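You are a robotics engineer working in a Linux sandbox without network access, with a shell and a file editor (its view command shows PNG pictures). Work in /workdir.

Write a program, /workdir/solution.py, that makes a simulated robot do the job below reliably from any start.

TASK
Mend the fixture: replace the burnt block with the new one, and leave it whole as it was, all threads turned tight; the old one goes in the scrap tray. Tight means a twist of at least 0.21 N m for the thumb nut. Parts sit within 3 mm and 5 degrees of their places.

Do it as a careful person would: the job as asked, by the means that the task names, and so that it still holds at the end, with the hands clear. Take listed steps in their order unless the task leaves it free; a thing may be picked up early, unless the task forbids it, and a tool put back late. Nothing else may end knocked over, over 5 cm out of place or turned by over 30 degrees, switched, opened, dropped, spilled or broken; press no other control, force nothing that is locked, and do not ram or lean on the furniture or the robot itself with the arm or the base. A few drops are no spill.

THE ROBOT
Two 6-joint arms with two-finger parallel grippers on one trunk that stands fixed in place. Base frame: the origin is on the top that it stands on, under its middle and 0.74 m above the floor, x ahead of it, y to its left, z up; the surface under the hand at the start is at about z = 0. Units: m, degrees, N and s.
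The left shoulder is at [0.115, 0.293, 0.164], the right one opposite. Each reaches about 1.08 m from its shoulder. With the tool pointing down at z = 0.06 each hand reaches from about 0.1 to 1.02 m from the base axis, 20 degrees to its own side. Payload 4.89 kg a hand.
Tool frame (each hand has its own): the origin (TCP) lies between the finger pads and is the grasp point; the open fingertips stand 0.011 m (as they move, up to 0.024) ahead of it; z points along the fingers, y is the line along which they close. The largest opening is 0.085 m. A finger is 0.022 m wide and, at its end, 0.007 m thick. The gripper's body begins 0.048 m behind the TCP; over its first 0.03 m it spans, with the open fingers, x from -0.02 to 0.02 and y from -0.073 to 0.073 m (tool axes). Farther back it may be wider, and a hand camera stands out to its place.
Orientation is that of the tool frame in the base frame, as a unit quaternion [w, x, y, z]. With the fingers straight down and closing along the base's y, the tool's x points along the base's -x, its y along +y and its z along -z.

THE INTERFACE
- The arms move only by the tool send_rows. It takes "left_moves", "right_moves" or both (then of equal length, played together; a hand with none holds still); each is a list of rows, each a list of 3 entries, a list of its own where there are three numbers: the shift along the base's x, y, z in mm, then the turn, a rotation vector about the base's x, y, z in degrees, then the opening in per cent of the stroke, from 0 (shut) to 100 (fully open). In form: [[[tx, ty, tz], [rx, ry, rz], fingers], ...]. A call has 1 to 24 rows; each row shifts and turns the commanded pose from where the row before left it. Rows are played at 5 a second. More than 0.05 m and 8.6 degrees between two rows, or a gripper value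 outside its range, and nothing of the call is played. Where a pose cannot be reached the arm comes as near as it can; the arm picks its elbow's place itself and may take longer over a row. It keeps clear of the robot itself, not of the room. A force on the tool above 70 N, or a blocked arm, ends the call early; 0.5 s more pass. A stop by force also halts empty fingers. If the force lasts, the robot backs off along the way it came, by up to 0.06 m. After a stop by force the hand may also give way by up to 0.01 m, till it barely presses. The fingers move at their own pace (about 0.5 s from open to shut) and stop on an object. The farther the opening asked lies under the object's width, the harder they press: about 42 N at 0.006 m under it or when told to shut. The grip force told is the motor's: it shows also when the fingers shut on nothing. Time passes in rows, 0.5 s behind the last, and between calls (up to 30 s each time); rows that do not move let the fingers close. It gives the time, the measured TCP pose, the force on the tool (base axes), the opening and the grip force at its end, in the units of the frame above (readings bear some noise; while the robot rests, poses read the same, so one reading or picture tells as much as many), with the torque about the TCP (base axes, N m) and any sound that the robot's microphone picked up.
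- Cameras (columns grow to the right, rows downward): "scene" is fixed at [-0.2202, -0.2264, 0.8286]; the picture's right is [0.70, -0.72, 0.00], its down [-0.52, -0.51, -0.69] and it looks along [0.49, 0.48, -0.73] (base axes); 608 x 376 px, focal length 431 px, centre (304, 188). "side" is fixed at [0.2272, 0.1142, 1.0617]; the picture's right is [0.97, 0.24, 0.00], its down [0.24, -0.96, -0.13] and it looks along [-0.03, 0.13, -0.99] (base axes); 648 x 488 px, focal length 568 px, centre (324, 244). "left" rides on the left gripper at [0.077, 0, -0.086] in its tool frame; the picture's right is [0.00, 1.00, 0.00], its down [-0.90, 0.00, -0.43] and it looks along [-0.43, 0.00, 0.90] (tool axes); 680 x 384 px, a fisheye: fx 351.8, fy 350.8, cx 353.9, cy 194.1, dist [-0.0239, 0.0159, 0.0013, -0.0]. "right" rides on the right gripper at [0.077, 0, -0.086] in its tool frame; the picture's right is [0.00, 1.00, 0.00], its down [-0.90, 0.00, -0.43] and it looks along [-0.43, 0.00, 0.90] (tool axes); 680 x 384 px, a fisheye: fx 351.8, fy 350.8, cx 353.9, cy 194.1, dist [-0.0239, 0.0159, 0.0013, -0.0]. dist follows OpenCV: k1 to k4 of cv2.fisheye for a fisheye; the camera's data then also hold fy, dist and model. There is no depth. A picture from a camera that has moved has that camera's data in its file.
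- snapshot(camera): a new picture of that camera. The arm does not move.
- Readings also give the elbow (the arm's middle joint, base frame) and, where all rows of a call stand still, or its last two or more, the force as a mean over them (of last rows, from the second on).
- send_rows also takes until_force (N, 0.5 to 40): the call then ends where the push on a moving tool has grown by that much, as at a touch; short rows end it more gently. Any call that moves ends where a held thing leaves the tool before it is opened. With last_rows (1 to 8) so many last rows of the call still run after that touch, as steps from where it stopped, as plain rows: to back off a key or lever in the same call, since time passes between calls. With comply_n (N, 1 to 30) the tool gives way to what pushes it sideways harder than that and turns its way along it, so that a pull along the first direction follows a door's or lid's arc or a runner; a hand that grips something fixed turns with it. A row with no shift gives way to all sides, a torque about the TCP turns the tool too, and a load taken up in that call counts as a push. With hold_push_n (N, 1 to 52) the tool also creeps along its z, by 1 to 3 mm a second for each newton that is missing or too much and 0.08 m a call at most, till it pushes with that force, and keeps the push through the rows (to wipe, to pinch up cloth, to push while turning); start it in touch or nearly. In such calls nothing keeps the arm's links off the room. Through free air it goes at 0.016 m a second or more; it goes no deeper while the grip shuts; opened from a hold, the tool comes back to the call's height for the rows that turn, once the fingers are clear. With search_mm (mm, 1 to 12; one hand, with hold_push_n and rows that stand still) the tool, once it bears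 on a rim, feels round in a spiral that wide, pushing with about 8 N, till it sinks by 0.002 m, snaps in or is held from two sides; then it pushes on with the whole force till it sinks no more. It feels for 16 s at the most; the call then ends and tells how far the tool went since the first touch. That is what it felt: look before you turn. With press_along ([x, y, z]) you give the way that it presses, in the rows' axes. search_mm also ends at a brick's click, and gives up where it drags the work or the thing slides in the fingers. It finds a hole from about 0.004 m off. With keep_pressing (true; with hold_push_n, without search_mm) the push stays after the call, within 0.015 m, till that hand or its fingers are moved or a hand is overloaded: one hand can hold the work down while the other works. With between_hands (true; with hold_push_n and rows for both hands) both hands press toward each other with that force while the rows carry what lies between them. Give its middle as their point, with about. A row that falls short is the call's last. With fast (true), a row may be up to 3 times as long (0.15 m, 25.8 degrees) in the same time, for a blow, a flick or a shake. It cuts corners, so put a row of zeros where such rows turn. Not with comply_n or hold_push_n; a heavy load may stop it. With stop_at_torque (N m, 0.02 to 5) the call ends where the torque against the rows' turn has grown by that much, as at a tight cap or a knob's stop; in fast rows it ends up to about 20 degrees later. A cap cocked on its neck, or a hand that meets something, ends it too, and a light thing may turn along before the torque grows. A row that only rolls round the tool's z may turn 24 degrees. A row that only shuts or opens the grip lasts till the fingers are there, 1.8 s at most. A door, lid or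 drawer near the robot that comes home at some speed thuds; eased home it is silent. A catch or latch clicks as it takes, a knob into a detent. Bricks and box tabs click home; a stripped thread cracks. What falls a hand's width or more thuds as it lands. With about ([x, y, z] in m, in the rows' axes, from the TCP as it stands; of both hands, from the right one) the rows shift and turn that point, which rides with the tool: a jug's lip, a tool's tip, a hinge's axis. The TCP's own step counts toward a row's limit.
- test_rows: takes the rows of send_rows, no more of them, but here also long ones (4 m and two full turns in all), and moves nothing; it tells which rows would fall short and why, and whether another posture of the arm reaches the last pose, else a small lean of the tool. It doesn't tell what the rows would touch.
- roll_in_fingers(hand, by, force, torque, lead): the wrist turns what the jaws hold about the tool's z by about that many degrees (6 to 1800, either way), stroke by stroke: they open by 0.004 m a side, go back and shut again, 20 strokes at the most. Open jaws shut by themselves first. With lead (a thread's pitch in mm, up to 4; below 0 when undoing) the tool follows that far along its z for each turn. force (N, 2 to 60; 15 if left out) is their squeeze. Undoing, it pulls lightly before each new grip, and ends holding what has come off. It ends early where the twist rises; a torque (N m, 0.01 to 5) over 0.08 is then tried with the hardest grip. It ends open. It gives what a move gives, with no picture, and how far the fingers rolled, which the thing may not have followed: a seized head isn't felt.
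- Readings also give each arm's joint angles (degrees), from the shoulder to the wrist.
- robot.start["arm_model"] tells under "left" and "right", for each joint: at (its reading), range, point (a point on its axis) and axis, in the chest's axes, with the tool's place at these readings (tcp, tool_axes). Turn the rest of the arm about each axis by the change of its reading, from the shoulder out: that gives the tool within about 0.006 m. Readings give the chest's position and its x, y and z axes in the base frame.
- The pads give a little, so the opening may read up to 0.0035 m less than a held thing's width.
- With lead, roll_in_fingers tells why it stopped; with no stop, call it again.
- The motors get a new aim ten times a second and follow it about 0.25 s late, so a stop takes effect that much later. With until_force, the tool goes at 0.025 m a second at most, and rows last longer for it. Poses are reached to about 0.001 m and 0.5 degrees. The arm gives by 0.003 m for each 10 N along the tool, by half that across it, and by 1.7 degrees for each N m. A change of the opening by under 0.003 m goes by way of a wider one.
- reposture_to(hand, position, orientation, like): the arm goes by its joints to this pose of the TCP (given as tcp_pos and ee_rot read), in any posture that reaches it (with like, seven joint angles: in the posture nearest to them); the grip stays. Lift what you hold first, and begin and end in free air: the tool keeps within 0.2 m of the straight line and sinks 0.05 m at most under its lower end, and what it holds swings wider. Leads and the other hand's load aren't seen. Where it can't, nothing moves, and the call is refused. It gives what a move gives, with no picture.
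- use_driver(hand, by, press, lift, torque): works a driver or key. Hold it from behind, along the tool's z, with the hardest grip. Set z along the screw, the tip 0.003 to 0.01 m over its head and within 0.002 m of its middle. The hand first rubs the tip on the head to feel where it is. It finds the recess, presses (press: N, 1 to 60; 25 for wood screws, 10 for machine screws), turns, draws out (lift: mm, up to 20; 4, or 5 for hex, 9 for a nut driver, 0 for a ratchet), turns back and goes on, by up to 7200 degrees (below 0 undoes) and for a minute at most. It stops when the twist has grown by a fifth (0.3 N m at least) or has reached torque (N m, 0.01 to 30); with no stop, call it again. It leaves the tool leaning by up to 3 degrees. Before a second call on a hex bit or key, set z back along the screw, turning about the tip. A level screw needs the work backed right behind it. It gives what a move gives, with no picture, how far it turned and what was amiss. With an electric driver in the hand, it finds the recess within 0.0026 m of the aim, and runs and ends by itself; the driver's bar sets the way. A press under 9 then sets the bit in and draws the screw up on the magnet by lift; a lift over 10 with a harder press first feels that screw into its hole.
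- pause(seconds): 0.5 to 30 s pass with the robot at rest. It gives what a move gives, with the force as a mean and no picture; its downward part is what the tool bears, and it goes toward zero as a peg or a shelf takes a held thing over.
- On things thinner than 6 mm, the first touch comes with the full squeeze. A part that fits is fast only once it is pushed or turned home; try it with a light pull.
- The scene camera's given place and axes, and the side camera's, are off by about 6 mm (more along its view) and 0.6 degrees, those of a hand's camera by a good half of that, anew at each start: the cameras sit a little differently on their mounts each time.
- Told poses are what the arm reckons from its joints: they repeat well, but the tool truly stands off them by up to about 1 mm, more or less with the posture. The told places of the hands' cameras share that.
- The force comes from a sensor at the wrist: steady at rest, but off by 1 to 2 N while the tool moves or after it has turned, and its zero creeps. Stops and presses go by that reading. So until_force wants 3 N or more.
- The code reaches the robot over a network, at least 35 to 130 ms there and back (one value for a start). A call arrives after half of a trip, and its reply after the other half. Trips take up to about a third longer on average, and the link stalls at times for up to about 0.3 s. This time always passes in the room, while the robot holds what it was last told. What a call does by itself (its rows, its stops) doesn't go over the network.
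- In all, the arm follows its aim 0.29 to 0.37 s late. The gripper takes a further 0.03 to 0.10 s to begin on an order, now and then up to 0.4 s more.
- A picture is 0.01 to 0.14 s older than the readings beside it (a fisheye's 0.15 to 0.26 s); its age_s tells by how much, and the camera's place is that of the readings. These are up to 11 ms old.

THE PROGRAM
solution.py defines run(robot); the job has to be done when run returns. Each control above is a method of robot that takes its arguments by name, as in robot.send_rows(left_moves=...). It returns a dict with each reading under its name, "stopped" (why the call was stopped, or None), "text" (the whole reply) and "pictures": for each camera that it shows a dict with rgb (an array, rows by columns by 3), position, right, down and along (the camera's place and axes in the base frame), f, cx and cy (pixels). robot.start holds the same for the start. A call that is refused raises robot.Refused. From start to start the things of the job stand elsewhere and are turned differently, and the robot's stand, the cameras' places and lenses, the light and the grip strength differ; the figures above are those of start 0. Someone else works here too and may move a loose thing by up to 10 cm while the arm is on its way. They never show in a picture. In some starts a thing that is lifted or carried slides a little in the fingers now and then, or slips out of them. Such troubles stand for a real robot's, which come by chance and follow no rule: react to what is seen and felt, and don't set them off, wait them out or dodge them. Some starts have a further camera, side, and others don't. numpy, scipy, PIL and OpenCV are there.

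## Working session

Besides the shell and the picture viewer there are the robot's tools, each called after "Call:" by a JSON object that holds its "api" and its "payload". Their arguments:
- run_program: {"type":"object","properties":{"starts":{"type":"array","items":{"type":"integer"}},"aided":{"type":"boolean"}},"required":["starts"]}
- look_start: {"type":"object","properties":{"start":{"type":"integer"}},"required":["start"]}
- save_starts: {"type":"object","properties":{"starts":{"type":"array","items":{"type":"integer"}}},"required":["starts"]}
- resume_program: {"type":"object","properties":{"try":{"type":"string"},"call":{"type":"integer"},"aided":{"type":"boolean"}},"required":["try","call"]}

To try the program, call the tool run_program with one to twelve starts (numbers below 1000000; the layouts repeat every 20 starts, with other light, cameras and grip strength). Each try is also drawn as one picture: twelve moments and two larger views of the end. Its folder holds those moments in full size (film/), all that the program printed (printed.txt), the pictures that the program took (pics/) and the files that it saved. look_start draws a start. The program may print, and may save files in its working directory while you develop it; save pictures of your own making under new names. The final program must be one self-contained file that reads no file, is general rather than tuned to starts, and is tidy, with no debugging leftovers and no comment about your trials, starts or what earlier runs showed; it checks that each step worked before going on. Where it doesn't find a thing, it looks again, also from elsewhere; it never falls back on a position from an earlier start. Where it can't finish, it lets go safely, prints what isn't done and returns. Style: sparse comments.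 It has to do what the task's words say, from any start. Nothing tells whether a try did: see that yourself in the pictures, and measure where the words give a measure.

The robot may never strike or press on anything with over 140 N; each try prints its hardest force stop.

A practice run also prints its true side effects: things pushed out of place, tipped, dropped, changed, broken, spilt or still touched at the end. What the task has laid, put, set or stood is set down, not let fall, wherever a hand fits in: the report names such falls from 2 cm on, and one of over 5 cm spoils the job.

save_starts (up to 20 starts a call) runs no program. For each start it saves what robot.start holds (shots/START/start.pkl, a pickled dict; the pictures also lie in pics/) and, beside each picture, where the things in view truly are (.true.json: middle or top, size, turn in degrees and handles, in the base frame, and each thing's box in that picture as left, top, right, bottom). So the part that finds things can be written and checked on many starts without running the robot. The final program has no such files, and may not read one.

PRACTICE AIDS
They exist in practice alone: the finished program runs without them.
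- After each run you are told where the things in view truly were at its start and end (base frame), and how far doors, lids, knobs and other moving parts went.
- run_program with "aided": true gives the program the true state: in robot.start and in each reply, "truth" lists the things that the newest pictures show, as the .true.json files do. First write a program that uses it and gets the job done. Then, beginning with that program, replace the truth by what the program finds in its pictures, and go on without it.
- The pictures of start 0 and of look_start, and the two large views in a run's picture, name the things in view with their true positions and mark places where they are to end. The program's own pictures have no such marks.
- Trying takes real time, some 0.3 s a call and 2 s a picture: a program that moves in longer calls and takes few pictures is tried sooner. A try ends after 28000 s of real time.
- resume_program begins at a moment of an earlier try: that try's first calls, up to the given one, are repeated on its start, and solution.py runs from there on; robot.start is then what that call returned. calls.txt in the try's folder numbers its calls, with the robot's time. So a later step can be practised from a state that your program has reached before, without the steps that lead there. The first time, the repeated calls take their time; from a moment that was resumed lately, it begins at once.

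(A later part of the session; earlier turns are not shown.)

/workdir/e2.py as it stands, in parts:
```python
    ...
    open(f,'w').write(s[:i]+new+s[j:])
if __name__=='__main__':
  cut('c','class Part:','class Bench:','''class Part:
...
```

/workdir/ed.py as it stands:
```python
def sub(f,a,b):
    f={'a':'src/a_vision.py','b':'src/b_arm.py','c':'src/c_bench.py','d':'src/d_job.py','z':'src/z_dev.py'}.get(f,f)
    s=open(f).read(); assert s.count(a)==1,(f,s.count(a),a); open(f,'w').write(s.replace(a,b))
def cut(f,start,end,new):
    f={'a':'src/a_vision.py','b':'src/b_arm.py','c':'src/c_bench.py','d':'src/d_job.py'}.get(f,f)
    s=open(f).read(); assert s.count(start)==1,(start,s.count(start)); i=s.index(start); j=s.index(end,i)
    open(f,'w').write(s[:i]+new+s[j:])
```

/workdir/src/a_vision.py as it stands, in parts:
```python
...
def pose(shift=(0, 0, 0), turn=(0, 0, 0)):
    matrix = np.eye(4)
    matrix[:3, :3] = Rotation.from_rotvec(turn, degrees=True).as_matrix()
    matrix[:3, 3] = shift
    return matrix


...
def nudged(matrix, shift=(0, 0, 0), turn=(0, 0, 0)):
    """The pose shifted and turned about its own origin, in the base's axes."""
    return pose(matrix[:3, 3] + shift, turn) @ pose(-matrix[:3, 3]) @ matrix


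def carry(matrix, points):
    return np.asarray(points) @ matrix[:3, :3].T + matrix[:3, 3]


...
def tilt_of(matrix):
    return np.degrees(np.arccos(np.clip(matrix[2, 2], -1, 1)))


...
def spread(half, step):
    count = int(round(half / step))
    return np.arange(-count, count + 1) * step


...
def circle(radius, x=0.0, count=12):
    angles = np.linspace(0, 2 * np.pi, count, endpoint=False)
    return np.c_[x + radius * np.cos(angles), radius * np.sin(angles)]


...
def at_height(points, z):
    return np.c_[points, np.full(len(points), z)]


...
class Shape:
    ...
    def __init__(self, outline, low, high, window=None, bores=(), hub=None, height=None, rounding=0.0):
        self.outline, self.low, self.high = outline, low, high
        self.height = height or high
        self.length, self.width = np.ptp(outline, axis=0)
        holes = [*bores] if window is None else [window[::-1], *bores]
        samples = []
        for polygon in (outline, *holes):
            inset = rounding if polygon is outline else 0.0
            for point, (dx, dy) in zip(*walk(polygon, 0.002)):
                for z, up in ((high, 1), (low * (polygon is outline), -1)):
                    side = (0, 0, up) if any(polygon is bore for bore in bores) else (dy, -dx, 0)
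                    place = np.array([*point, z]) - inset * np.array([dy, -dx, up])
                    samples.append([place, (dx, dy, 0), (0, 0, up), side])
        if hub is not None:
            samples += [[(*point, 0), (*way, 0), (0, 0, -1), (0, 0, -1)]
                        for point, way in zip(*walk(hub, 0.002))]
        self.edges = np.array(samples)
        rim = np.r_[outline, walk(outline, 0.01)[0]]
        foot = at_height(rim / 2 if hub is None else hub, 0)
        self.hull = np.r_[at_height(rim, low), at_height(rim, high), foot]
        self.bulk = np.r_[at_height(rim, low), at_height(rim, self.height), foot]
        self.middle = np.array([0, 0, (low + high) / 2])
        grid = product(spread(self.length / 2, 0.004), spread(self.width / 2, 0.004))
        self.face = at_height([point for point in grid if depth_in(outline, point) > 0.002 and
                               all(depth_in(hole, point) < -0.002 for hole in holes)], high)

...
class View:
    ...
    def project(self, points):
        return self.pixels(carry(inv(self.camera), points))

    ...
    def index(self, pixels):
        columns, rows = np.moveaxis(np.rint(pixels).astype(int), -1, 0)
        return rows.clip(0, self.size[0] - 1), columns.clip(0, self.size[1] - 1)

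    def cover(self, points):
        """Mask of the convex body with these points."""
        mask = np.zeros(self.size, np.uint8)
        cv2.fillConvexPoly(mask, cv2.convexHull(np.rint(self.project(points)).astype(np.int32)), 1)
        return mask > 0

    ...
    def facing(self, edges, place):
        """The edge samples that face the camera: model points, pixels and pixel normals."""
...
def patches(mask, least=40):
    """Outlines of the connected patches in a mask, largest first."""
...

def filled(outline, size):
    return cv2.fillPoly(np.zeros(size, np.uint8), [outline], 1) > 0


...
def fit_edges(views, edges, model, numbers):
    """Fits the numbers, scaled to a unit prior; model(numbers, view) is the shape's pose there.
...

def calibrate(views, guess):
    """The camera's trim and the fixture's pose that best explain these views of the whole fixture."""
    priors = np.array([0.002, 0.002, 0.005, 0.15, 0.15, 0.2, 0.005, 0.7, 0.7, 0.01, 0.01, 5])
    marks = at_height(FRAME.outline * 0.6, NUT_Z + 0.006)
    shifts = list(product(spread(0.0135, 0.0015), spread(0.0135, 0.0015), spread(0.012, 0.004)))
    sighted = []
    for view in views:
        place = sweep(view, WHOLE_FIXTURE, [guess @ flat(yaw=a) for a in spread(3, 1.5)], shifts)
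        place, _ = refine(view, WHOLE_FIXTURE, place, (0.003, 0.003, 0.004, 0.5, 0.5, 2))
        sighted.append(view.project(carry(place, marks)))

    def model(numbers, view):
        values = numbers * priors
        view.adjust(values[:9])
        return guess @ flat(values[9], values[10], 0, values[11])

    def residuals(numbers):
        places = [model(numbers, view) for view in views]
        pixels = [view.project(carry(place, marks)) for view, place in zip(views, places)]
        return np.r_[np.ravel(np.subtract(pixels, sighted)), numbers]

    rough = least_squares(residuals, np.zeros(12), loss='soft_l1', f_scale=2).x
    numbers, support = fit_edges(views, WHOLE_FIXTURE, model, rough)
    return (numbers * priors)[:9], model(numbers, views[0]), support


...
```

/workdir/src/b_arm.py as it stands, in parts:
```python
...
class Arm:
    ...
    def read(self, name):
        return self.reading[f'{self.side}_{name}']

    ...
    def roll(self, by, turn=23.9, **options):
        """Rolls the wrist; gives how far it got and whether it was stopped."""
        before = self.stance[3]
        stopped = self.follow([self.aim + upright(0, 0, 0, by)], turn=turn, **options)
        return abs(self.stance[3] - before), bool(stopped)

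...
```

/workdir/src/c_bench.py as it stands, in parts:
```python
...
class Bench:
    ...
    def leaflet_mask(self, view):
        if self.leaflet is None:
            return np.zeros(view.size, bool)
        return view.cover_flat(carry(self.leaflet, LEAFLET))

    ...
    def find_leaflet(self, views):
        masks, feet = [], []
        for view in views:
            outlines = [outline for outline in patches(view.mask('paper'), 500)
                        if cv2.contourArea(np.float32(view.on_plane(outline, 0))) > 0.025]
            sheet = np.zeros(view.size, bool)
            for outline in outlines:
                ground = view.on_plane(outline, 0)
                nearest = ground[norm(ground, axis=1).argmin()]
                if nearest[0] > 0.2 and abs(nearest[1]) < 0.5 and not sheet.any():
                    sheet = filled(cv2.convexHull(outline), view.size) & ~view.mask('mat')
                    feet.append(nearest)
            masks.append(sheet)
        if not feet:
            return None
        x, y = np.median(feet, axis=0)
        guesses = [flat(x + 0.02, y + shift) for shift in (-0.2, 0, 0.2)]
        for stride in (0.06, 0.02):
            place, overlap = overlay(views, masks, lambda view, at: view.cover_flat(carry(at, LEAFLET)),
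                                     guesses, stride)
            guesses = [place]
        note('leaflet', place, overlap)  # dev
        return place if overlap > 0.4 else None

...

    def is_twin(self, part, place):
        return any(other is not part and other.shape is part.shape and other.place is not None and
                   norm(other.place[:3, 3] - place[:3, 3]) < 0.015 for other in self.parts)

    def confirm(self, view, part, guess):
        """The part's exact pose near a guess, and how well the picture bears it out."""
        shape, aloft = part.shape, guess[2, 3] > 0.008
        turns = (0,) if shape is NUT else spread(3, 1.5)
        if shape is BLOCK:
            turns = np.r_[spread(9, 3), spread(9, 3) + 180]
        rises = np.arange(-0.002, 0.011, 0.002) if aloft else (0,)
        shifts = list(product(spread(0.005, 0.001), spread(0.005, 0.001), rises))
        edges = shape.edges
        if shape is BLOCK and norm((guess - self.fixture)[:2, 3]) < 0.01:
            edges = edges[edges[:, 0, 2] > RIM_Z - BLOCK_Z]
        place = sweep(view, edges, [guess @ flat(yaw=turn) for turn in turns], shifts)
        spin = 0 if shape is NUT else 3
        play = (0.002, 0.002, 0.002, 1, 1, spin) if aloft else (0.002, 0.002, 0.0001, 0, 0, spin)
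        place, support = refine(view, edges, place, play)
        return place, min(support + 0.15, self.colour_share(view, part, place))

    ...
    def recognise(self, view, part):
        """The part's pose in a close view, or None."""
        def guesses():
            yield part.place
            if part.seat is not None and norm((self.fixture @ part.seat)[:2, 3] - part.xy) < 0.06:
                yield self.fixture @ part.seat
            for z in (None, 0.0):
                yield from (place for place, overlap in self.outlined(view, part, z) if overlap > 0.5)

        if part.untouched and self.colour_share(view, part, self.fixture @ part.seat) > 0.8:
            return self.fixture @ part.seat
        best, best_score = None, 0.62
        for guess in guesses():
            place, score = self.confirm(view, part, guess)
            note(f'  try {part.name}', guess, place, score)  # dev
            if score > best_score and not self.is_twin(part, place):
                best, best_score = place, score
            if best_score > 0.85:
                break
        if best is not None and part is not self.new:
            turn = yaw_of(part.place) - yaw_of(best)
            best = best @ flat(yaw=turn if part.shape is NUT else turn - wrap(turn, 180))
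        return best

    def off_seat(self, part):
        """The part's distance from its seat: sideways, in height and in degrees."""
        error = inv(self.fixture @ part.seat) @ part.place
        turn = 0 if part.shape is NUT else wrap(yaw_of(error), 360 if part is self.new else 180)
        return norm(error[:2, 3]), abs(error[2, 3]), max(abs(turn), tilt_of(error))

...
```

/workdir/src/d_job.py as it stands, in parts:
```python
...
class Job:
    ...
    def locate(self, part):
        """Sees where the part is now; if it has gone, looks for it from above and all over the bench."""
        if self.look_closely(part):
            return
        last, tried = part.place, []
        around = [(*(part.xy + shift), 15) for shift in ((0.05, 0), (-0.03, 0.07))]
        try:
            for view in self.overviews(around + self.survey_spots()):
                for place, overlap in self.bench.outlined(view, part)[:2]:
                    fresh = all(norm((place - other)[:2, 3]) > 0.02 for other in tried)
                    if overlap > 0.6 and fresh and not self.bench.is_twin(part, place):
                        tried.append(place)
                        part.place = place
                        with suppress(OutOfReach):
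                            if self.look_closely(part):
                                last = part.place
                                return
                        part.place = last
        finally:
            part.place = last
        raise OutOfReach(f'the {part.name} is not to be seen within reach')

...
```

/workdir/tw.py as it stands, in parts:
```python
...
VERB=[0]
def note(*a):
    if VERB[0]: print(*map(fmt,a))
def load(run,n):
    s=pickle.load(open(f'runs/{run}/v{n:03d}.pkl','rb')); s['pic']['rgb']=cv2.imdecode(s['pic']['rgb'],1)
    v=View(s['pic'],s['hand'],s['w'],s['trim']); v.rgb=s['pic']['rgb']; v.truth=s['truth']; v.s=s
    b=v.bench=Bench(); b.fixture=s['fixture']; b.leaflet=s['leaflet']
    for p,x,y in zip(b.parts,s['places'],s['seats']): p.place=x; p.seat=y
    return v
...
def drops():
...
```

View /workdir/v/m4.png

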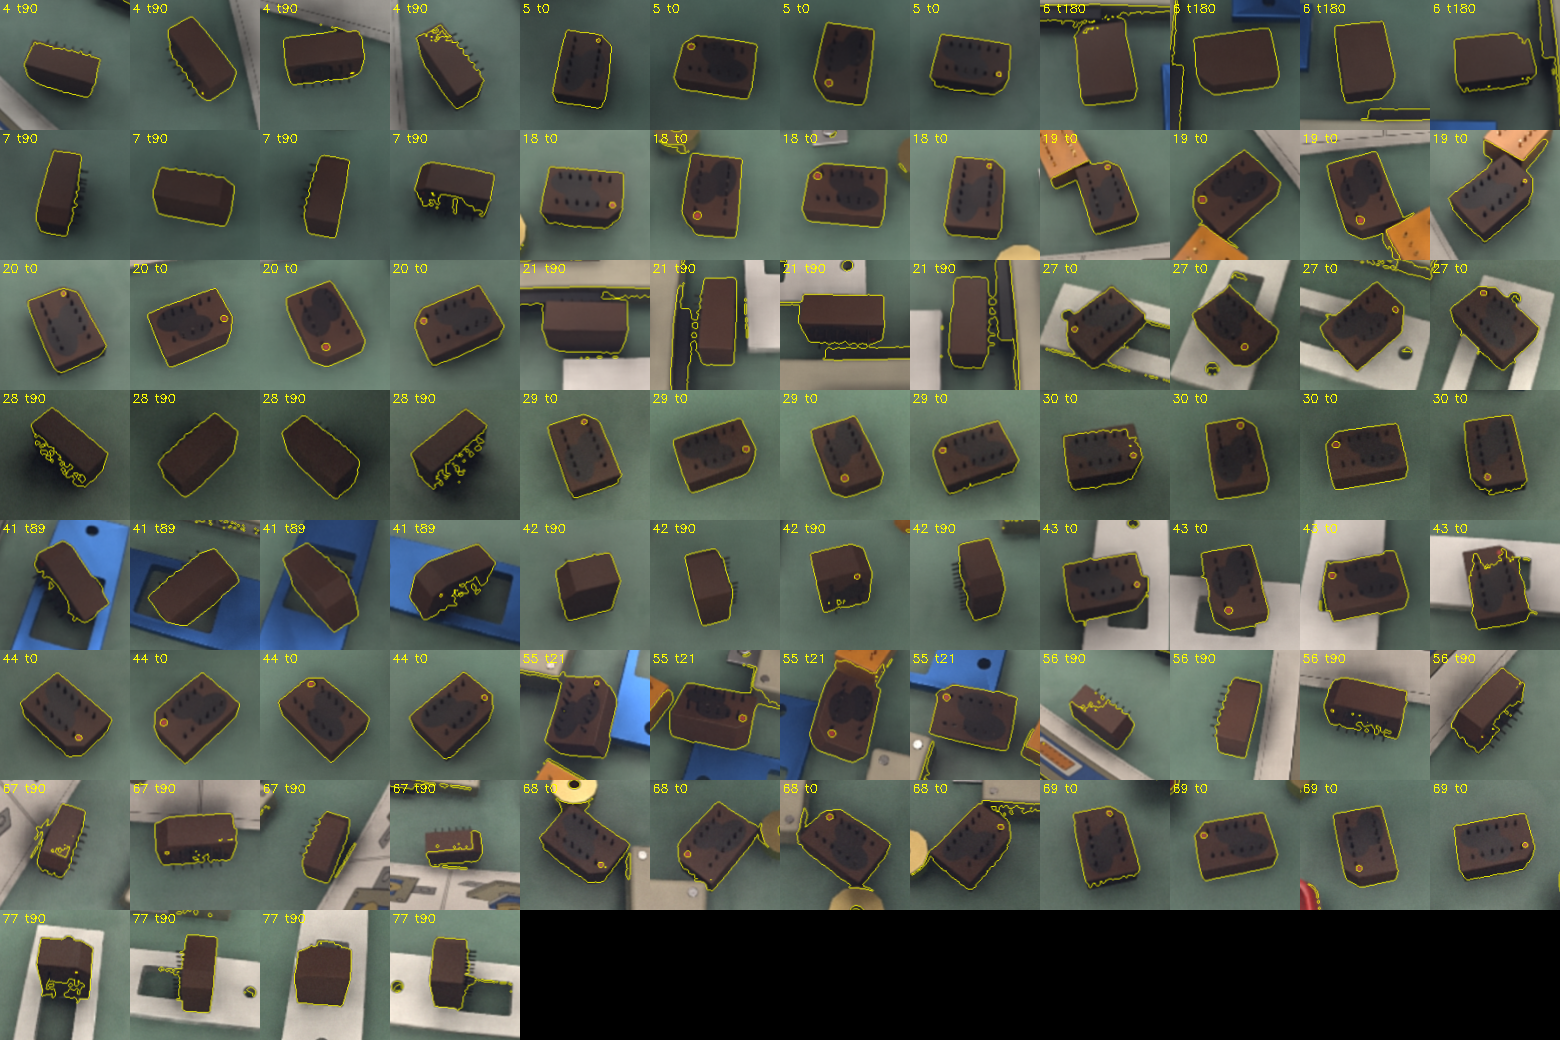

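```bash
cd /workdir && cat > e4.py <<'E'
from ed import *
sub('a','''        foot = at_height(rim / 2 if hub is None else hub, 0)
        self.hull = np.r_[at_height(rim, low), at_height(rim, high), foot]
        self.bulk = np.r_[at_height(rim, low), at_height(rim, self.height), foot]
''','''        foot = at_height(outline if hub is None else hub, 0)
        self.hull = np.r_[at_height(rim, low), at_height(rim, high), foot]
        self.bulk = np.r_[at_height(rim, low), at_height(rim, self.height), at_height(rim / 2, 0)]
''')
sub('a','''def calibrate(views''','''def likely_middles(views, masks, shape, near):
    """The spots round a point where the masks of all the views meet in a lump of the shape's size."""
    step = 0.004
    axes = near[0] + spread(0.14, step), near[1] + spread(0.14, step), np.arange(-0.008, 0.11, step)
    grid = np.stack(np.meshgrid(*axes, indexing='ij'), axis=-1)
    votes = np.mean([np.where(view.blind, 0.5, mask)[view.index(view.project(grid))]
                     for view, mask in zip(views, masks)], axis=0) ** 3
    size = np.array([shape.length / 4, shape.length / 4, 0.006]) / step
    lumps = ndimage.gaussian_filter(votes, size) - ndimage.gaussian_filter(votes, size * (2, 2, 1))
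    peaks = (lumps == ndimage.maximum_filter(lumps, 7)) & (lumps > max(0.4 * lumps.max(), 0.03))
    return grid[peaks][np.argsort(-lumps[peaks])]


def fit_inside(views, masks, shape, middle):
    """The pose near this middle, however turned, in which the shape best fits inside all the masks."""
    gaps = [ndimage.distance_transform_edt(~(mask | view.blind)) for view, mask in zip(views, masks)]
    points = shape.hull - shape.middle

    def outside(spots):
        pixels = [np.moveaxis(view.project(spots), -1, 0)[::-1] for view in views]
        return np.concatenate([ndimage.map_coordinates(gap, at, order=1, mode='nearest')
                               for gap, at in zip(gaps, pixels)], axis=-1)

    def placed(numbers):
        return pose(middle + numbers[:3] / 1000, numbers[3:])

    turns = Rotation.random(1000, 0)
    costs = np.log1p(outside(middle + points @ turns.inv().as_matrix()) / 3).sum(axis=1)
    fits = [least_squares(lambda numbers: np.r_[outside(carry(placed(numbers), points)), numbers[:3] / 10],
                          np.r_[0, 0, 0, turn], loss='cauchy', f_scale=2, max_nfev=25)
            for turn in turns.as_rotvec(degrees=True)[np.argsort(costs)[:8]]]
    return placed(min(fits, key=lambda fit: fit.cost).x) @ pose(-shape.middle)


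def fit_freely(views, shape, guess):
    """Edge fit in all six freedoms, of the guess and of its half turns; gives the best and its support."""
    results = []
    for half_turn in (0, 0, 0), (180, 0, 0), (0, 180, 0), (0, 0, 180):
        def model(numbers, _):
            change = numbers * (0.002, 0.002, 0.002, 5, 5, 5)
            return guess @ pose(shape.middle, half_turn) @ pose(change[:3], change[3:]) @ pose(-shape.middle)

        numbers, support = fit_edges(views, shape.edges, model, np.zeros(6))
        results.append((model(numbers, None), support))
        note('    variant', *results[-1])  # dev
    return max(results, key=lambda result: result[1])


def calibrate(views''')
sub('c','''    def off_seat(self''','''    def triangulate(self, views, part):
        """The pose of a part that may lie any way up, from views all round it, or None."""
        shape, found = part.shape, []
        masks = [ndimage.binary_closing(view.mask(part.colour), iterations=2) for view in views]
        unprinted = [mask & ~self.leaflet_mask(view) for view, mask in zip(views, masks)]
        middles = [middle for middle in likely_middles(views, unprinted, shape, part.xy)
                   if not self.is_taken(middle, part)]
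        for middle in middles[:3]:
            place, support = fit_freely(views, shape, fit_inside(views, masks, shape, middle))
            covers = [view.cover(carry(place, shape.hull)) & ~view.blind for view in views]
            share = np.sum(np.logical_and(covers, masks)) / max(np.sum(covers), 1)
            note('  lump', np.round(middle * 1000), place, support, share)  # dev
            if support > 0.35 and share > 0.55 and carry(place, shape.hull)[:, 2].min() > -0.005:
                found.append((support + share, place))
        return max(found, key=lambda entry: entry[0], default=(0, None))[1]

    def off_seat(self''')
cut('c','    def is_twin','    def confirm','''    def is_taken(self, middle, part):
        """Whether another small part is known to be at this spot."""
        return any(other is not part and other.place is not None and norm(other.middle - middle) < 0.012
                   for other in (*self.nuts, self.burnt, self.new) if part.shape.length < 0.1)

''')
sub('c','not self.is_twin(part, place)','not self.is_taken(carry(place, part.shape.middle), part)')
sub('d','not self.bench.is_twin(part, place)','not self.bench.is_taken(carry(place, part.shape.middle), part)')
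E
python e4.py
cat > t10.py <<'E'
from tw import *
from multiprocessing import Pool
D=drops()
def one(i):
    run,idx,first,n,t=D[i]
    vs=[load(run,first+j) for j in range(1,n+1)]; b=vs[0].bench; p=b.parts[idx]
    ts=[x for x in vs[-1].truth if x['name']==t['name']]
    t=min(ts,key=lambda x:norm(np.subtract(x['centre'],t['centre']))) if ts else t
    t0=time.time(); notes=[]
    globals()['note']=lambda *a: notes.append(a)
    place=b.triangulate(vs,p)
    lumps=' '.join(f'({a[3]:.2f},{a[4]:.2f})' for a in notes if a[0]=='  lump'); var=' '.join(f'{a[2]:.2f}' for a in notes[:4])
    if place is None: return i,None,f"{i} {p.name[:5]} t{t['tilt']} NONE {lumps}"
    c=carry(place,(0,0,p.shape.height/2)); e=(c-t['centre'])*1000
    dt=tilt_of(place)-t['tilt']
    if p.shape.length>0.1: dt=min(tilt_of(place),180-tilt_of(place))-min(t['tilt'],180-t['tilt'])
    bad='BAD' if norm(e)>3 or abs(dt)>7 else ''
    return i,place,f"{i} {p.name[:5]} t{t['tilt']} e{e.round(0)} dt{dt:.0f} [{var}] {lumps} {time.time()-t0:.0f}s {bad}"
if __name__=='__main__':
    ids=[int(a) for a in sys.argv[1:]] or [i for i,d in enumerate(D) if d[3]>=3]
    R=Pool(2).map(one,ids,1)
    for r in R: print(r[2])
    pickle.dump({r[0]:r[1] for r in R},open('dev/tri.pkl','wb'))
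E
OMP_NUM_THREADS=1 OPENBLAS_NUM_THREADS=1 python t10.py
```

```text
0 thumb t180 NONE 
1 thumb t180 NONE 
2 thumb t180 NONE 
3 thumb t180 NONE 
4 burnt t90 e[ 1.  0. -1.] dt1 []  1s 
5 burnt t0 NONE 
6 burnt t180 NONE 
7 burnt t90 NONE 
8 new b t90 e[1. 1. 0.] dt-0 []  1s 
9 new b t90 NONE 
10 new b t0 NONE 
11 new b t0 NONE 
12 new b t0 NONE 
13 new b t90 NONE 
14 nest  t13 NONE 
15 guide t0 NONE 
16 thumb t180 NONE 
17 thumb t90 e[-0.  1. -0.] dt1 []  2s 
18 burnt t0 NONE 
19 burnt t0 NONE 
20 burnt t0 NONE 
21 burnt t90 NONE 
22 new b t180 NONE 
23 new b t90 e[ 0.  1. -0.] dt0 []  2s 
24 guide t0 NONE 
25 nest  t17 e[-0.  1. -0.] dt1 []  3s 
26 thumb t180 NONE 
27 burnt t0 NONE 
28 burnt t90 NONE 
29 burnt t0 NONE 
30 burnt t0 NONE 
31 new b t0 NONE 
32 new b t180 NONE 
33 new b t0 NONE 
34 new b t128 e[ 1. -1.  1.] dt0 []  2s 
35 new b t46 NONE 
36 new b t90 e[ 1. -1. -0.] dt-0 []  2s 
37 nest  t13 NONE 
38 guide t13 NONE 
39 thumb t0 NONE 
41 burnt t89 e[-0.  0. -1.] dt-0 []  2s 
42 burnt t90 e[-1.  1. -0.] dt-0 []  2s 
43 burnt t0 NONE 
44 burnt t0 NONE 
45 new b t15 NONE 
46 new b t0 NONE 
47 new b t137 NONE 
48 new b t180 NONE 
49 new b t26 NONE 
50 new b t16 NONE 
51 guide t90 e[-0.  0. -0.] dt-0 []  3s 
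52 thumb t0 NONE 
53 thumb t180 NONE 
54 thumb t0 NONE 
55 burnt t21 NONE 
56 burnt t90 NONE 
58 new b t0 NONE 
59 new b t0 NONE 
60 new b t0 NONE 
61 new b t0 NONE 
62 guide t13 NONE 
63 nest  t14 e[ 2.  3. -2.] dt13 []  4s BAD
64 thumb t180 NONE 
65 thumb t0 e[ 2. -2.  5.] dt110 []  4s BAD
66 thumb t180 NONE 
67 burnt t90 NONE 
68 burnt t0 NONE 
69 burnt t0 NONE 
70 new b t137 NONE 
71 new b t90 NONE 
72 new b t90 e[-0.  0.  0.] dt-0 []  1s 
73 new b t0 NONE 
75 guide t0 NONE 
77 burnt t90 e[-1.  0. -0.] dt-0 []  1s 
79 nest  t173 NONE 
```

```bash
cd /workdir && sed -i "s/globals()\['note'\]=/import tw; tw.note=/" t10.py && cat > t11.py <<'E'
from tw import *
D=drops(); VERB[0]=1
for i in map(int,sys.argv[1:]):
    run,idx,first,n,t=D[i]; print(i,t)
    vs=[load(run,first+j) for j in range(1,n+1)]; b=vs[0].bench; p=b.parts[idx]
    b.triangulate(vs,p)
E
python t11.py 0 10 14 15
```

```text
0 {'name': 'thumb nut', 'centre': [0.215, 0.093, 0.008], 'size': [0.03, 0.03, 0.016], 'yaw': -38.0, 'tilt': 180, 'foot_top_z': [0.0, 0.016]}
    variant [211.8 82.4 5.8 y143.9 t90.5] 0.31
    variant [219.4 104.0 6.9 y176.7 t93.7] 0.33
    variant [219.4 104.0 7.0 y-3.2 t93.8] 0.33
    variant [211.8 82.4 5.8 y-36.1 t90.5] 0.31
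  lump [215.  93.  -8.] [219.4 104.0 7.0 y-3.2 t93.8] 0.33 0.91
10 {'name': 'new block', 'centre': [0.169, 0.036, 0.012], 'size': [0.044, 0.03, 0.024], 'yaw': 115.0, 'tilt': 0, 'foot_top_z': [0.0, 0.024]}
    variant [177.2 36.8 6.2 y25.1 t82.1] 0.32
    variant [161.2 29.1 8.8 y-154.3 t98.1] 0.32
    variant [161.1 29.4 8.6 y25.3 t98.0] 0.31
    variant [177.3 36.9 6.1 y-154.5 t82.1] 0.32
  lump [169.  36.  12.] [177.3 36.9 6.1 y-154.5 t82.1] 0.32 0.95
14 {'name': 'nest frame', 'centre': [0.372, 0.056, 0.02], 'size': [0.14, 0.05, 0.01], 'yaw': -41.0, 'tilt': 13, 'foot_top_z': [0.0, 0.039]}
    variant [368.5 53.7 11.5 y141.8 t41.3] 0.36
    variant [373.6 57.9 19.0 y117.0 t138.7] 0.36
    variant [373.6 57.9 19.0 y-63.0 t138.7] 0.36
    variant [368.5 53.7 11.5 y-38.2 t41.3] 0.36
  lump [348.  80.  24.] [368.5 53.7 11.5 y141.8 t41.3] 0.36 0.74
    variant [369.1 54.0 10.9 y143.3 t41.6] 0.26
    variant [374.8 57.6 18.4 y101.8 t138.3] 0.27
    variant [374.8 57.6 18.4 y-78.2 t138.3] 0.27
    variant [369.1 54.0 10.9 y-36.7 t41.6] 0.26
  lump [400.  32.  12.] [374.8 57.6 18.4 y101.8 t138.3] 0.27 0.74
15 {'name': 'guide plate', 'centre': [0.284, 0.211, 0.005], 'size': [0.14, 0.05, 0.01], 'yaw': 151.0, 'tilt': 0, 'foot_top_z': [0.0, 0.01]}
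    variant [289.3 221.5 -26.0 y-38.1 t66.6] 0.16
    variant [285.0 213.5 -21.8 y-17.5 t113.3] 0.16
    variant [285.0 213.5 -21.8 y162.5 t113.3] 0.16
    variant [289.3 221.5 -26.0 y141.9 t66.6] 0.16
  lump [300. 199.   8.] [285.0 213.5 -21.8 y-17.5 t113.3] 0.16 0.87
```

```bash
cd /workdir && cat > e5.py <<'E'
from ed import *
sub('a','shape.length / 4, shape.length / 4, 0.006','shape.length / 3, shape.length / 3, 0.004')
cut('a','def fit_inside(','def fit_freely','''def fit_silhouettes(views, masks, shape, middle):
    """The pose near this middle, however turned, whose silhouettes best follow the masks' rims."""
    fields = [ndimage.distance_transform_edt(~(mask | view.blind)) - ndimage.distance_transform_edt(mask)
              for view, mask in zip(views, masks)]
    points = shape.hull - shape.middle

    def misfits(spots):
        gaps = []
        for view, field in zip(views, fields):
            pixels = view.project(spots)
            outermost = (circle(1, count=16) @ np.swapaxes(pixels, -1, -2)).argmax(axis=-1)
            rim = np.take_along_axis(pixels, outermost[..., None], axis=-2)
            rim = np.concatenate([rim, (rim + np.roll(rim, 1, axis=-2)) / 2], axis=-2)
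            gaps.append(ndimage.map_coordinates(field, np.moveaxis(rim, -1, 0)[::-1], order=1, mode='nearest'))
        return np.concatenate(gaps, axis=-1)

    def placed(numbers):
        return pose(middle + numbers[:3] / 1000, numbers[3:])

    turns = Rotation.random(1000, 0)
    costs = np.log1p(abs(misfits(middle + points @ turns.inv().as_matrix())) / 3).sum(axis=1)
    fits = [least_squares(lambda numbers: misfits(carry(placed(numbers), points)),
                          np.r_[0, 0, 0, turn], loss='cauchy', f_scale=2, max_nfev=25)
            for turn in turns.as_rotvec(degrees=True)[np.argsort(costs)[:16]]]
    return placed(min(fits, key=lambda fit: fit.cost).x) @ pose(-shape.middle)


''')
sub('c','fit_inside(','fit_silhouettes(')
sub('c','''        masks = [ndimage.binary_closing(view.mask(part.colour), iterations=2) for view in views]
''','''        masks = [filled(patches(view.mask(part.colour)), view.size) for view in views]
''')
sub('a','''def filled(outline, size):
    return cv2.fillPoly(np.zeros(size, np.uint8), [outline], 1) > 0''','''def filled(outlines, size):
    return cv2.drawContours(np.zeros(size, np.uint8), outlines, -1, 1, cv2.FILLED) > 0''')
s=open('src/c_bench.py').read().replace('filled(cv2.convexHull(outline), view.size)','filled([cv2.convexHull(outline)], view.size)'); open('src/c_bench.py','w').write(s)
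E
python e5.py; OMP_NUM_THREADS=1 OPENBLAS_NUM_THREADS=1 python t10.py
```

```text
0 thumb t180 e[ 1. -0.  1.] dt-0 [0.82 0.90 0.90 0.82] (0.90,0.92) 3s 
1 thumb t180 e[1. 1. 1.] dt-0 [0.81 0.87 0.87 0.80] (0.87,0.94) 2s 
2 thumb t180 e[1. 0. 1.] dt-0 [0.83 0.90 0.90 0.83] (0.90,0.95) 2s 
3 thumb t180 e[ 1. -0.  1.] dt-0 [0.79 0.82 0.82 0.79] (0.82,0.93) 3s 
4 burnt t90 e[ 1.  0. -1.] dt1 [0.80 0.74 0.86 0.75] (0.86,0.90) 3s 
5 burnt t0 NONE (0.27,0.93)
6 burnt t180 e[1. 3. 1.] dt-63 [0.36 0.33 0.36 0.35] (0.36,0.95) 3s BAD
7 burnt t90 e[1. 0. 0.] dt-1 [0.89 0.84 0.81 0.81] (0.89,0.85) 2s 
8 new b t90 e[1. 1. 0.] dt-0 [0.87 0.81 0.75 0.77] (0.87,0.87) 2s 
9 new b t90 e[ 1. -0.  0.] dt0 [0.87 0.82 0.91 0.84] (0.91,0.88) 3s 
10 new b t0 e[ 1.  0. -0.] dt1 [0.96 0.82 0.83 0.82] (0.96,0.89) 2s 
11 new b t0 NONE (0.34,0.96)
12 new b t0 NONE (0.34,0.93)
13 new b t90 e[ 1.  0. -0.] dt0 [0.85 0.73 0.73 0.79] (0.85,0.88) 3s 
14 nest  t13 e[ 1.  1. -0.] dt-0 [0.78 0.79 0.79 0.78] (0.79,0.96) 3s 
15 guide t0 NONE (0.00,0.00)
16 thumb t180 e[-0.  1.  1.] dt-0 [0.83 0.87 0.87 0.83] (0.87,0.92) 3s 
17 thumb t90 e[-0.  1. -0.] dt1 [0.60 0.53 0.53 0.60] (0.60,0.78) 3s 
18 burnt t0 e[ 1.  1. -0.] dt1 [0.95 0.84 0.83 0.82] (0.95,0.93) 2s 
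19 burnt t0 e[-0.  1. -0.] dt1 [0.95 0.85 0.84 0.85] (0.95,0.93) 3s 
20 burnt t0 e[-0.  1. -0.] dt1 [0.93 0.81 0.81 0.79] (0.93,0.91) 2s 
21 burnt t90 e[-0.  1. -0.] dt0 [0.90 0.80 0.84 0.82] (0.90,0.94) 4s 
22 new b t180 e[ 0.  1. -0.] dt-1 [0.98 0.87 0.85 0.85] (0.98,0.90) 3s 
23 new b t90 e[ 0.  1. -0.] dt0 [0.81 0.71 0.71 0.72] (0.81,0.91) 3s 
24 guide t0 NONE (0.03,0.00)
25 nest  t17 e[-0.  1. -0.] dt1 [0.75 0.76 0.76 0.75] (0.76,0.90) 4s 
26 thumb t180 NONE (0.35,0.90)
27 burnt t0 e[ 0. -1. -0.] dt1 [0.91 0.79 0.79 0.80] (0.91,0.93) 2s 
28 burnt t90 e[-0. -1. -0.] dt-1 [0.70 0.66 0.73 0.66] (0.73,0.84) 3s 
29 burnt t0 e[ 1. -1.  0.] dt0 [0.90 0.78 0.77 0.80] (0.90,0.91) 2s 
30 burnt t0 e[ 0. -1. -0.] dt1 [0.86 0.76 0.77 0.77] (0.86,0.90) 3s 
31 new b t0 e[ 0. -0.  0.] dt0 [0.99 0.87 0.88 0.87] (0.99,0.92) 2s 
32 new b t180 e[ 1. -0. -0.] dt-1 [0.95 0.86 0.84 0.85] (0.95,0.90) 3s 
33 new b t0 e[-0. -1. -0.] dt1 [1.00 0.87 0.87 0.88] (1.00,0.91) 3s 
34 new b t128 e[ 1. -1.  1.] dt0 [0.90 0.76 0.80 0.78] (0.90,0.92) 3s 
35 new b t46 e[-0. -1.  1.] dt-0 [0.80 0.71 0.73 0.72] (0.80,0.92) 2s 
36 new b t90 e[ 1. -1. -0.] dt-0 [0.77 0.69 0.72 0.73] (0.77,0.84) 3s 
37 nest  t13 e[ 0. -1.  0.] dt0 [0.79 0.79 0.79 0.79] (0.79,0.95) 3s 
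38 guide t13 NONE (0.12,0.06)
39 thumb t0 e[-1.  0. -0.] dt0 [0.60 0.91 0.92 0.60] (0.92,0.92) 3s 
41 burnt t89 e[-0.  0. -1.] dt-0 [0.84 0.75 0.73 0.76] (0.84,0.88) 3s 
42 burnt t90 e[-1.  1. -0.] dt-0 [0.77 0.69 0.69 0.69] (0.77,0.89) 3s 
43 burnt t0 NONE (0.31,0.93)
44 burnt t0 e[-1.  0. -0.] dt1 [0.97 0.83 0.83 0.84] (0.97,0.92) 4s 
45 new b t15 e[-1.  0. -1.] dt-1 [0.99 0.87 0.86 0.87] (0.99,0.93) 2s 
46 new b t0 e[-0.  0. -1.] dt0 [0.95 0.83 0.83 0.82] (0.95,0.93) 2s 
47 new b t137 e[-0.  0. -1.] dt2 [0.85 0.77 0.74 0.74] (0.85,0.93) 4s 
48 new b t180 e[-1. -0. -1.] dt-0 [0.95 0.81 0.84 0.81] (0.95,0.95) 3s 
49 new b t26 e[-1.  1.  0.] dt-0 [0.96 0.84 0.83 0.84] (0.96,0.90) 2s 
50 new b t16 e[-0.  1. -0.] dt-0 [0.95 0.81 0.83 0.84] (0.95,0.89) 3s 
51 guide t90 NONE (0.02,0.45) (0.00,0.00) (0.00,0.00)
52 thumb t0 e[1. 0. 0.] dt0 [0.61 0.92 0.92 0.61] (0.92,0.90) 3s 
53 thumb t180 e[ 1. -0. -5.] dt-180 [0.82 0.36 0.38 0.80] (0.82,0.90) 3s BAD
54 thumb t0 e[ 0.  1. -0.] dt0 [0.92 0.62 0.62 0.93] (0.93,0.92) 4s 
55 burnt t21 e[ 1. -0.  0.] dt-1 [0.90 0.80 0.79 0.80] (0.90,0.96) 4s 
56 burnt t90 e[ 1. -0.  0.] dt0 [0.79 0.73 0.70 0.72] (0.79,0.83) 3s 
58 new b t0 e[ 1. -0. -0.] dt1 [0.96 0.84 0.82 0.82] (0.96,0.90) 4s 
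59 new b t0 e[-0. -0. -2.] dt88 [0.33 0.30 0.34 0.36] (0.36,0.88) 5s BAD
60 new b t0 e[ 0.  0. -0.] dt1 [0.97 0.85 0.86 0.87] (0.97,0.91) 2s 
61 new b t0 NONE (0.45,0.96)
62 guide t13 e[ 1.  1. -0.] dt0 [0.92 0.92 0.92 0.92] (0.92,0.96) 2s 
63 nest  t14 NONE (0.00,0.00)
64 thumb t180 e[-1. -0.  1.] dt-0 [0.83 0.85 0.85 0.83] (0.85,0.93) 3s 
65 thumb t0 e[-0. -0.  0.] dt1 [0.91 0.63 0.63 0.91] (0.91,0.92) 4s 
66 thumb t180 e[-1. -0.  1.] dt-1 [0.81 0.77 0.77 0.81] (0.81,0.89) 4s 
67 burnt t90 NONE (0.45,0.80) (0.00,0.00)
68 burnt t0 e[ 0. -0. -0.] dt0 [0.92 0.84 0.83 0.85] (0.92,0.92) 4s 
69 burnt t0 e[-0.  0. -0.] dt0 [0.95 0.83 0.84 0.83] (0.95,0.91) 2s 
70 new b t137 e[-0. -1. -0.] dt1 [0.78 0.82 0.83 0.90] (0.90,0.94) 3s 
71 new b t90 e[-0. -1.  0.] dt1 [0.90 0.84 0.78 0.83] (0.90,0.86) 2s 
72 new b t90 NONE (0.00,0.00)
73 new b t0 NONE (0.46,0.93)
75 guide t0 e[ 0.  0. -0.] dt0 [0.91 0.90 0.90 0.91] (0.91,0.97) 3s 
77 burnt t90 e[-1.  0. -0.] dt-0 [0.88 0.83 0.84 0.87] (0.88,0.88) 3s 
79 nest  t173 e[-1. -0. -1.] dt-0 [0.82 0.82 0.82 0.82] (0.82,0.94) 3s 
```

```bash
cd /workdir && python t11.py 5 6 11 15 24 26 38 51 53 61 63 67 72 73 | grep -v variant | cut -c1-130
```

```text
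5 {'name': 'burnt block', 'centre': [0.106, 0.079, 0.012], 'size': [0.044, 0.03, 0.024], 'yaw': -170.0, 'tilt': 0, 'foot_top_z': [
  lump [106.  79.   8.] [101.9 86.2 10.1 y-129.5 t81.3] 0.27 0.93
6 {'name': 'burnt block', 'centre': [0.368, 0.08, 0.012], 'size': [0.044, 0.03, 0.024], 'yaw': -171.0, 'tilt': 180, 'foot_top_z': 
  lump [368.  80.  12.] [370.3 72.1 18.7 y-171.5 t117.3] 0.36 0.95
11 {'name': 'new block', 'centre': [0.194, -0.015, 0.012], 'size': [0.044, 0.03, 0.024], 'yaw': 26.0, 'tilt': 0, 'foot_top_z': [0.
  lump [194. -15.  12.] [196.4 -23.8 11.9 y-61.7 t96.8] 0.34 0.96
15 {'name': 'guide plate', 'centre': [0.284, 0.211, 0.005], 'size': [0.14, 0.05, 0.01], 'yaw': 151.0, 'tilt': 0, 'foot_top_z': [0.
  lump [288. 207.   4.] [142.5 326.0 44.7 y-2.3 t97.9] 0.00 0.00
24 {'name': 'guide plate', 'centre': [0.382, 0.078, 0.033], 'size': [0.14, 0.05, 0.01], 'yaw': -98.0, 'tilt': 0, 'foot_top_z': [0.
  lump [374.  86.  28.] [296.7 16.7 159.8 y-35.2 t56.9] 0.03 0.00
26 {'name': 'thumb nut', 'centre': [0.061, 0.052, 0.008], 'size': [0.03, 0.03, 0.016], 'yaw': 92.0, 'tilt': 180, 'foot_top_z': [0.
  lump [65. 52.  8.] [72.1 57.6 13.1 y120.8 t114.9] 0.35 0.90
38 {'name': 'guide plate', 'centre': [0.337, 0.127, 0.037], 'size': [0.14, 0.05, 0.01], 'yaw': -55.0, 'tilt': 13, 'foot_top_z': [0
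  lump [337. 127.  32.] [277.5 65.2 102.0 y61.6 t58.6] 0.12 0.06
51 {'name': 'guide plate', 'centre': [0.421, 0.107, 0.025], 'size': [0.14, 0.05, 0.01], 'yaw': -109.0, 'tilt': 90, 'foot_top_z': [
  lump [561. 167.  40.] [713.0 266.5 65.1 y-56.3 t17.4] 0.02 0.45
  lump [409. 107.  36.] [408.3 355.3 157.4 y39.7 t73.9] 0.00 0.00
  lump [281. 247.  84.] [284.0 244.2 86.9 y-123.6 t125.3] 0.00 0.00
53 {'name': 'thumb nut', 'centre': [0.399, 0.015, 0.008], 'size': [0.03, 0.03, 0.016], 'yaw': 169.0, 'tilt': 180, 'foot_top_z': [0
  lump [399.  15.   8.] [399.6 14.6 -4.9 y-116.2 t0.4] 0.82 0.90
61 {'name': 'new block', 'centre': [0.078, -0.037, 0.012], 'size': [0.044, 0.03, 0.024], 'yaw': 61.0, 'tilt': 0, 'foot_top_z': [0.
  lump [ 78. -37.  12.] [86.3 -42.1 6.5 y-2.2 t93.7] 0.45 0.96
63 {'name': 'nest frame', 'centre': [0.297, -0.06, 0.035], 'size': [0.14, 0.05, 0.01], 'yaw': -143.0, 'tilt': 14, 'foot_top_z': [0
  lump [301. -60.  32.] [162.9 -186.3 162.5 y-129.8 t151.2] 0.00 0.00
67 {'name': 'burnt block', 'centre': [0.383, 0.222, 0.015], 'size': [0.044, 0.03, 0.024], 'yaw': 103.0, 'tilt': 90, 'foot_top_z': 
  lump [387. 222.   0.] [376.8 220.9 7.7 y-8.2 t87.9] 0.45 0.80
  lump [335. 154.  20.] [252.3 -79.0 79.8 y-41.2 t82.5] 0.00 0.00
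72 {'name': 'new block', 'centre': [0.403, 0.088, 0.023], 'size': [0.044, 0.03, 0.024], 'yaw': -178.0, 'tilt': 90, 'foot_top_z': [
  lump [395.  84.  12.] [535.1 167.4 145.8 y-88.5 t80.9] 0.00 0.00
73 {'name': 'new block', 'centre': [0.37, 0.182, 0.012], 'size': [0.044, 0.03, 0.024], 'yaw': -142.0, 'tilt': 0, 'foot_top_z': [0.
  lump [370. 182.  12.] [366.0 188.8 2.6 y-136.0 t78.9] 0.46 0.93
```

```bash
cd /workdir && cat > e6.py <<'E'
from ed import *
cut('a','''    def placed(numbers):
        return pose(middle''','def calibrate','''    def fitted(turn):
        def placed(numbers):
            return nudged(pose(middle, turn), numbers[:3] * 0.003, numbers[3:] * 6)

        fit = least_squares(lambda numbers: misfits(carry(placed(numbers), points)), np.zeros(6),
                            bounds=(-8, 8), loss='cauchy', f_scale=2, max_nfev=20)
        return fit.cost, placed(fit.x) @ pose(-shape.middle)

    turns = Rotation.random(1000, 0)
    costs = np.log1p(abs(misfits(middle + points @ turns.inv().as_matrix())) / 3).sum(axis=1)
    fits = [fitted(turn) for turn in turns.as_rotvec(degrees=True)[np.argsort(costs)[:16]]]
    note('    fits', [(round(c), round(tilt_of(p))) for c, p in fits])  # dev
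    return min(fits, key=lambda fit: fit[0])[1]


def fit_freely(views, shape, guess):
    """Edge fit in all six freedoms, of the guess and of its half turns; gives the best and its support."""
    results = []
    for half_turn in (0, 0, 0), (180, 0, 0), (0, 180, 0), (0, 0, 180):
        def model(numbers, _):
            change = numbers * (0.002, 0.002, 0.002, 5, 5, 5)
            return guess @ pose(shape.middle, half_turn) @ pose(change[:3], change[3:]) @ pose(-shape.middle)

        numbers, support = fit_edges(views, shape.edges, model, np.zeros(6))
        place = model(numbers, None)
        count = sum(len(view.facing(shape.edges, place)[0]) for view in views)
        results.append((count * (support - 0.5), place, support))
        note('    variant', place, results[-1][0], support)  # dev
    return max(results, key=lambda result: result[0])[1:]


''')
E
python e6.py; sed -i "s/var=' '.join(f'{a\[2\]:.2f}' for a in notes\[:4\])/var=' '.join(f'{a[2]:.0f}' for a in notes[1:5])/" t10.py; python t11.py 5 6 11 26 53 61 67 73 | grep -v variant | cut -c1-200;  OMP_NUM_THREADS=1 OPENBLAS_NUM_THREADS=1 python t10.py | grep "NONE\|BAD\|thumb"
```

```text
5 {'name': 'burnt block', 'centre': [0.106, 0.079, 0.012], 'size': [0.044, 0.03, 0.024], 'yaw': -170.0, 'tilt': 0, 'foot_top_z': [0.0, 0.024]}
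    fits [(275, 86), (295, 96), (242, 79), (304, 96), (263, 65), (335, 116), (291, 142), (280, 95), (313, 97), (342, 133), (297, 113), (321, 171), (271, 91), (302, 10), (302, 91), (311, 47)]
  lump [106.  79.   8.] [106.0 84.1 5.7 y9.0 t99.6] 0.41 0.93
6 {'name': 'burnt block', 'centre': [0.368, 0.08, 0.012], 'size': [0.044, 0.03, 0.024], 'yaw': -171.0, 'tilt': 180, 'foot_top_z': [0.0, 0.024]}
    fits [(322, 23), (312, 154), (293, 118), (282, 121), (292, 138), (316, 79), (315, 98), (280, 98), (362, 84), (332, 82), (323, 133), (313, 64), (302, 152), (329, 83), (321, 8), (336, 84)]
  lump [368.  80.  12.] [368.7 74.5 11.4 y11.0 t99.0] 0.35 0.94
11 {'name': 'new block', 'centre': [0.194, -0.015, 0.012], 'size': [0.044, 0.03, 0.024], 'yaw': 26.0, 'tilt': 0, 'foot_top_z': [0.0, 0.024]}
    fits [(304, 86), (321, 13), (315, 124), (295, 67), (288, 96), (220, 96), (314, 86), (350, 80), (388, 144), (254, 2), (369, 32), (309, 76), (368, 118), (306, 30), (312, 99), (319, 90)]
  lump [194. -15.  12.] [196.5 -24.6 12.4 y116.7 t99.6] 0.35 0.93
26 {'name': 'thumb nut', 'centre': [0.061, 0.052, 0.008], 'size': [0.03, 0.03, 0.016], 'yaw': 92.0, 'tilt': 180, 'foot_top_z': [0.0, 0.016]}
    fits [(201, 84), (207, 77), (207, 74), (194, 80), (142, 123), (147, 111), (139, 122), (142, 119), (142, 123), (196, 93), (200, 94), (145, 122), (154, 117), (187, 111), (202, 59), (142, 111)]
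  lump [65. 52.  8.] [55.7 46.1 0.7 y-15.2 t54.1] 0.44 0.89
53 {'name': 'thumb nut', 'centre': [0.399, 0.015, 0.008], 'size': [0.03, 0.03, 0.016], 'yaw': 169.0, 'tilt': 180, 'foot_top_z': [0.0, 0.016]}
    fits [(121, 18), (132, 23), (125, 169), (130, 22), (125, 163), (112, 9), (128, 14), (133, 157), (118, 11), (115, 11), (94, 17), (130, 16), (125, 162), (131, 25), (94, 164), (121, 9)]
  lump [399.  15.   8.] [399.7 14.6 -4.9 y-64.4 t0.2] 0.78 0.90
61 {'name': 'new block', 'centre': [0.078, -0.037, 0.012], 'size': [0.044, 0.03, 0.024], 'yaw': 61.0, 'tilt': 0, 'foot_top_z': [0.0, 0.024]}
    fits [(219, 91), (234, 46), (202, 93), (161, 90), (269, 105), (201, 86), (235, 91), (212, 48), (257, 88), (304, 79), (221, 93), (220, 57), (248, 120), (131, 91), (213, 92), (220, 93)]
  lump [ 78. -37.  12.] [85.9 -42.4 8.8 y-14.1 t88.8] 0.41 0.99
67 {'name': 'burnt block', 'centre': [0.383, 0.222, 0.015], 'size': [0.044, 0.03, 0.024], 'yaw': 103.0, 'tilt': 90, 'foot_top_z': [0.0, 0.03]}
    fits [(276, 84), (306, 95), (440, 70), (302, 96), (330, 95), (318, 83), (302, 96), (257, 89), (291, 98), (300, 86), (360, 100), (298, 93), (305, 95), (250, 89), (281, 92), (261, 88)]
  lump [387. 222.   0.] [376.9 220.7 7.8 y-6.2 t88.0] 0.48 0.81
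    fits [(606, 69), (587, 64), (611, 114), (633, 75), (608, 105), (648, 67), (666, 103), (629, 103), (665, 69), (617, 109), (663, 117), (626, 71), (713, 104), (594, 69), (724, 65), (658, 65)]
  lump [335. 154.  20.] [340.1 151.8 13.3 y-50.4 t58.3] 0.38 0.27
73 {'name': 'new block', 'centre': [0.37, 0.182, 0.012], 'size': [0.044, 0.03, 0.024], 'yaw': -142.0, 'tilt': 0, 'foot_top_z': [0.0, 0.024]}
    fits [(262, 73), (382, 78), (298, 86), (259, 77), (208, 85), (357, 39), (345, 25), (354, 98), (292, 99), (357, 30), (269, 73), (252, 78), (348, 146), (325, 35), (320, 86), (331, 171)]
  lump [370. 182.  12.] [366.8 185.4 5.3 y38.3 t97.4] 0.50 0.93
0 thumb t180 e[ 1. -0.  1.] dt-1 [92 158 158 92] (0.91,0.92) 2s 
1 thumb t180 e[1. 1. 1.] dt-1 [140 95 95 139] (0.86,0.94) 2s 
2 thumb t180 e[1. 0. 1.] dt-0 [97 148 150 97] (0.89,0.95) 2s 
3 thumb t180 e[ 1. -0.  1.] dt-0 [124 81 81 123] (0.82,0.93) 2s 
5 burnt t0 NONE (0.41,0.93)
6 burnt t180 NONE (0.35,0.94)
11 new b t0 NONE (0.35,0.93)
12 new b t0 NONE (0.35,0.92)
16 thumb t180 e[-0.  1.  1.] dt-0 [93 138 138 94] (0.86,0.92) 2s 
17 thumb t90 e[-0.  1. -0.] dt1 [20 8 7 25] (0.59,0.79) 2s 
24 guide t0 NONE (0.27,0.96)
26 thumb t180 NONE (0.44,0.89)
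39 thumb t0 e[-1.  0. -0.] dt0 [43 122 124 44] (0.92,0.92) 3s 
43 burnt t0 NONE (0.31,0.93)
51 guide t90 NONE (0.13,0.45) (0.18,0.24) (0.00,0.00)
52 thumb t0 e[1. 0. 0.] dt0 [35 120 121 38] (0.91,0.90) 2s 
53 thumb t180 e[ 1. -0. -5.] dt-180 [-23 82 82 -21] (0.78,0.90) 2s BAD
54 thumb t0 e[ 0.  1. -0.] dt0 [42 117 119 40] (0.91,0.92) 2s 
59 new b t0 NONE (0.39,0.93)
60 new b t0 NONE (0.42,0.95)
61 new b t0 NONE (0.41,0.99)
64 thumb t180 e[-1. -0.  1.] dt-1 [95 143 142 94] (0.87,0.93) 2s 
65 thumb t0 e[-0. -0.  0.] dt1 [117 50 50 117] (0.90,0.92) 2s 
66 thumb t180 e[-1. -1.  1.] dt-1 [122 79 80 122] (0.82,0.89) 2s 
67 burnt t90 NONE (0.48,0.81) (0.38,0.27)
73 new b t0 NONE (0.50,0.93)
```

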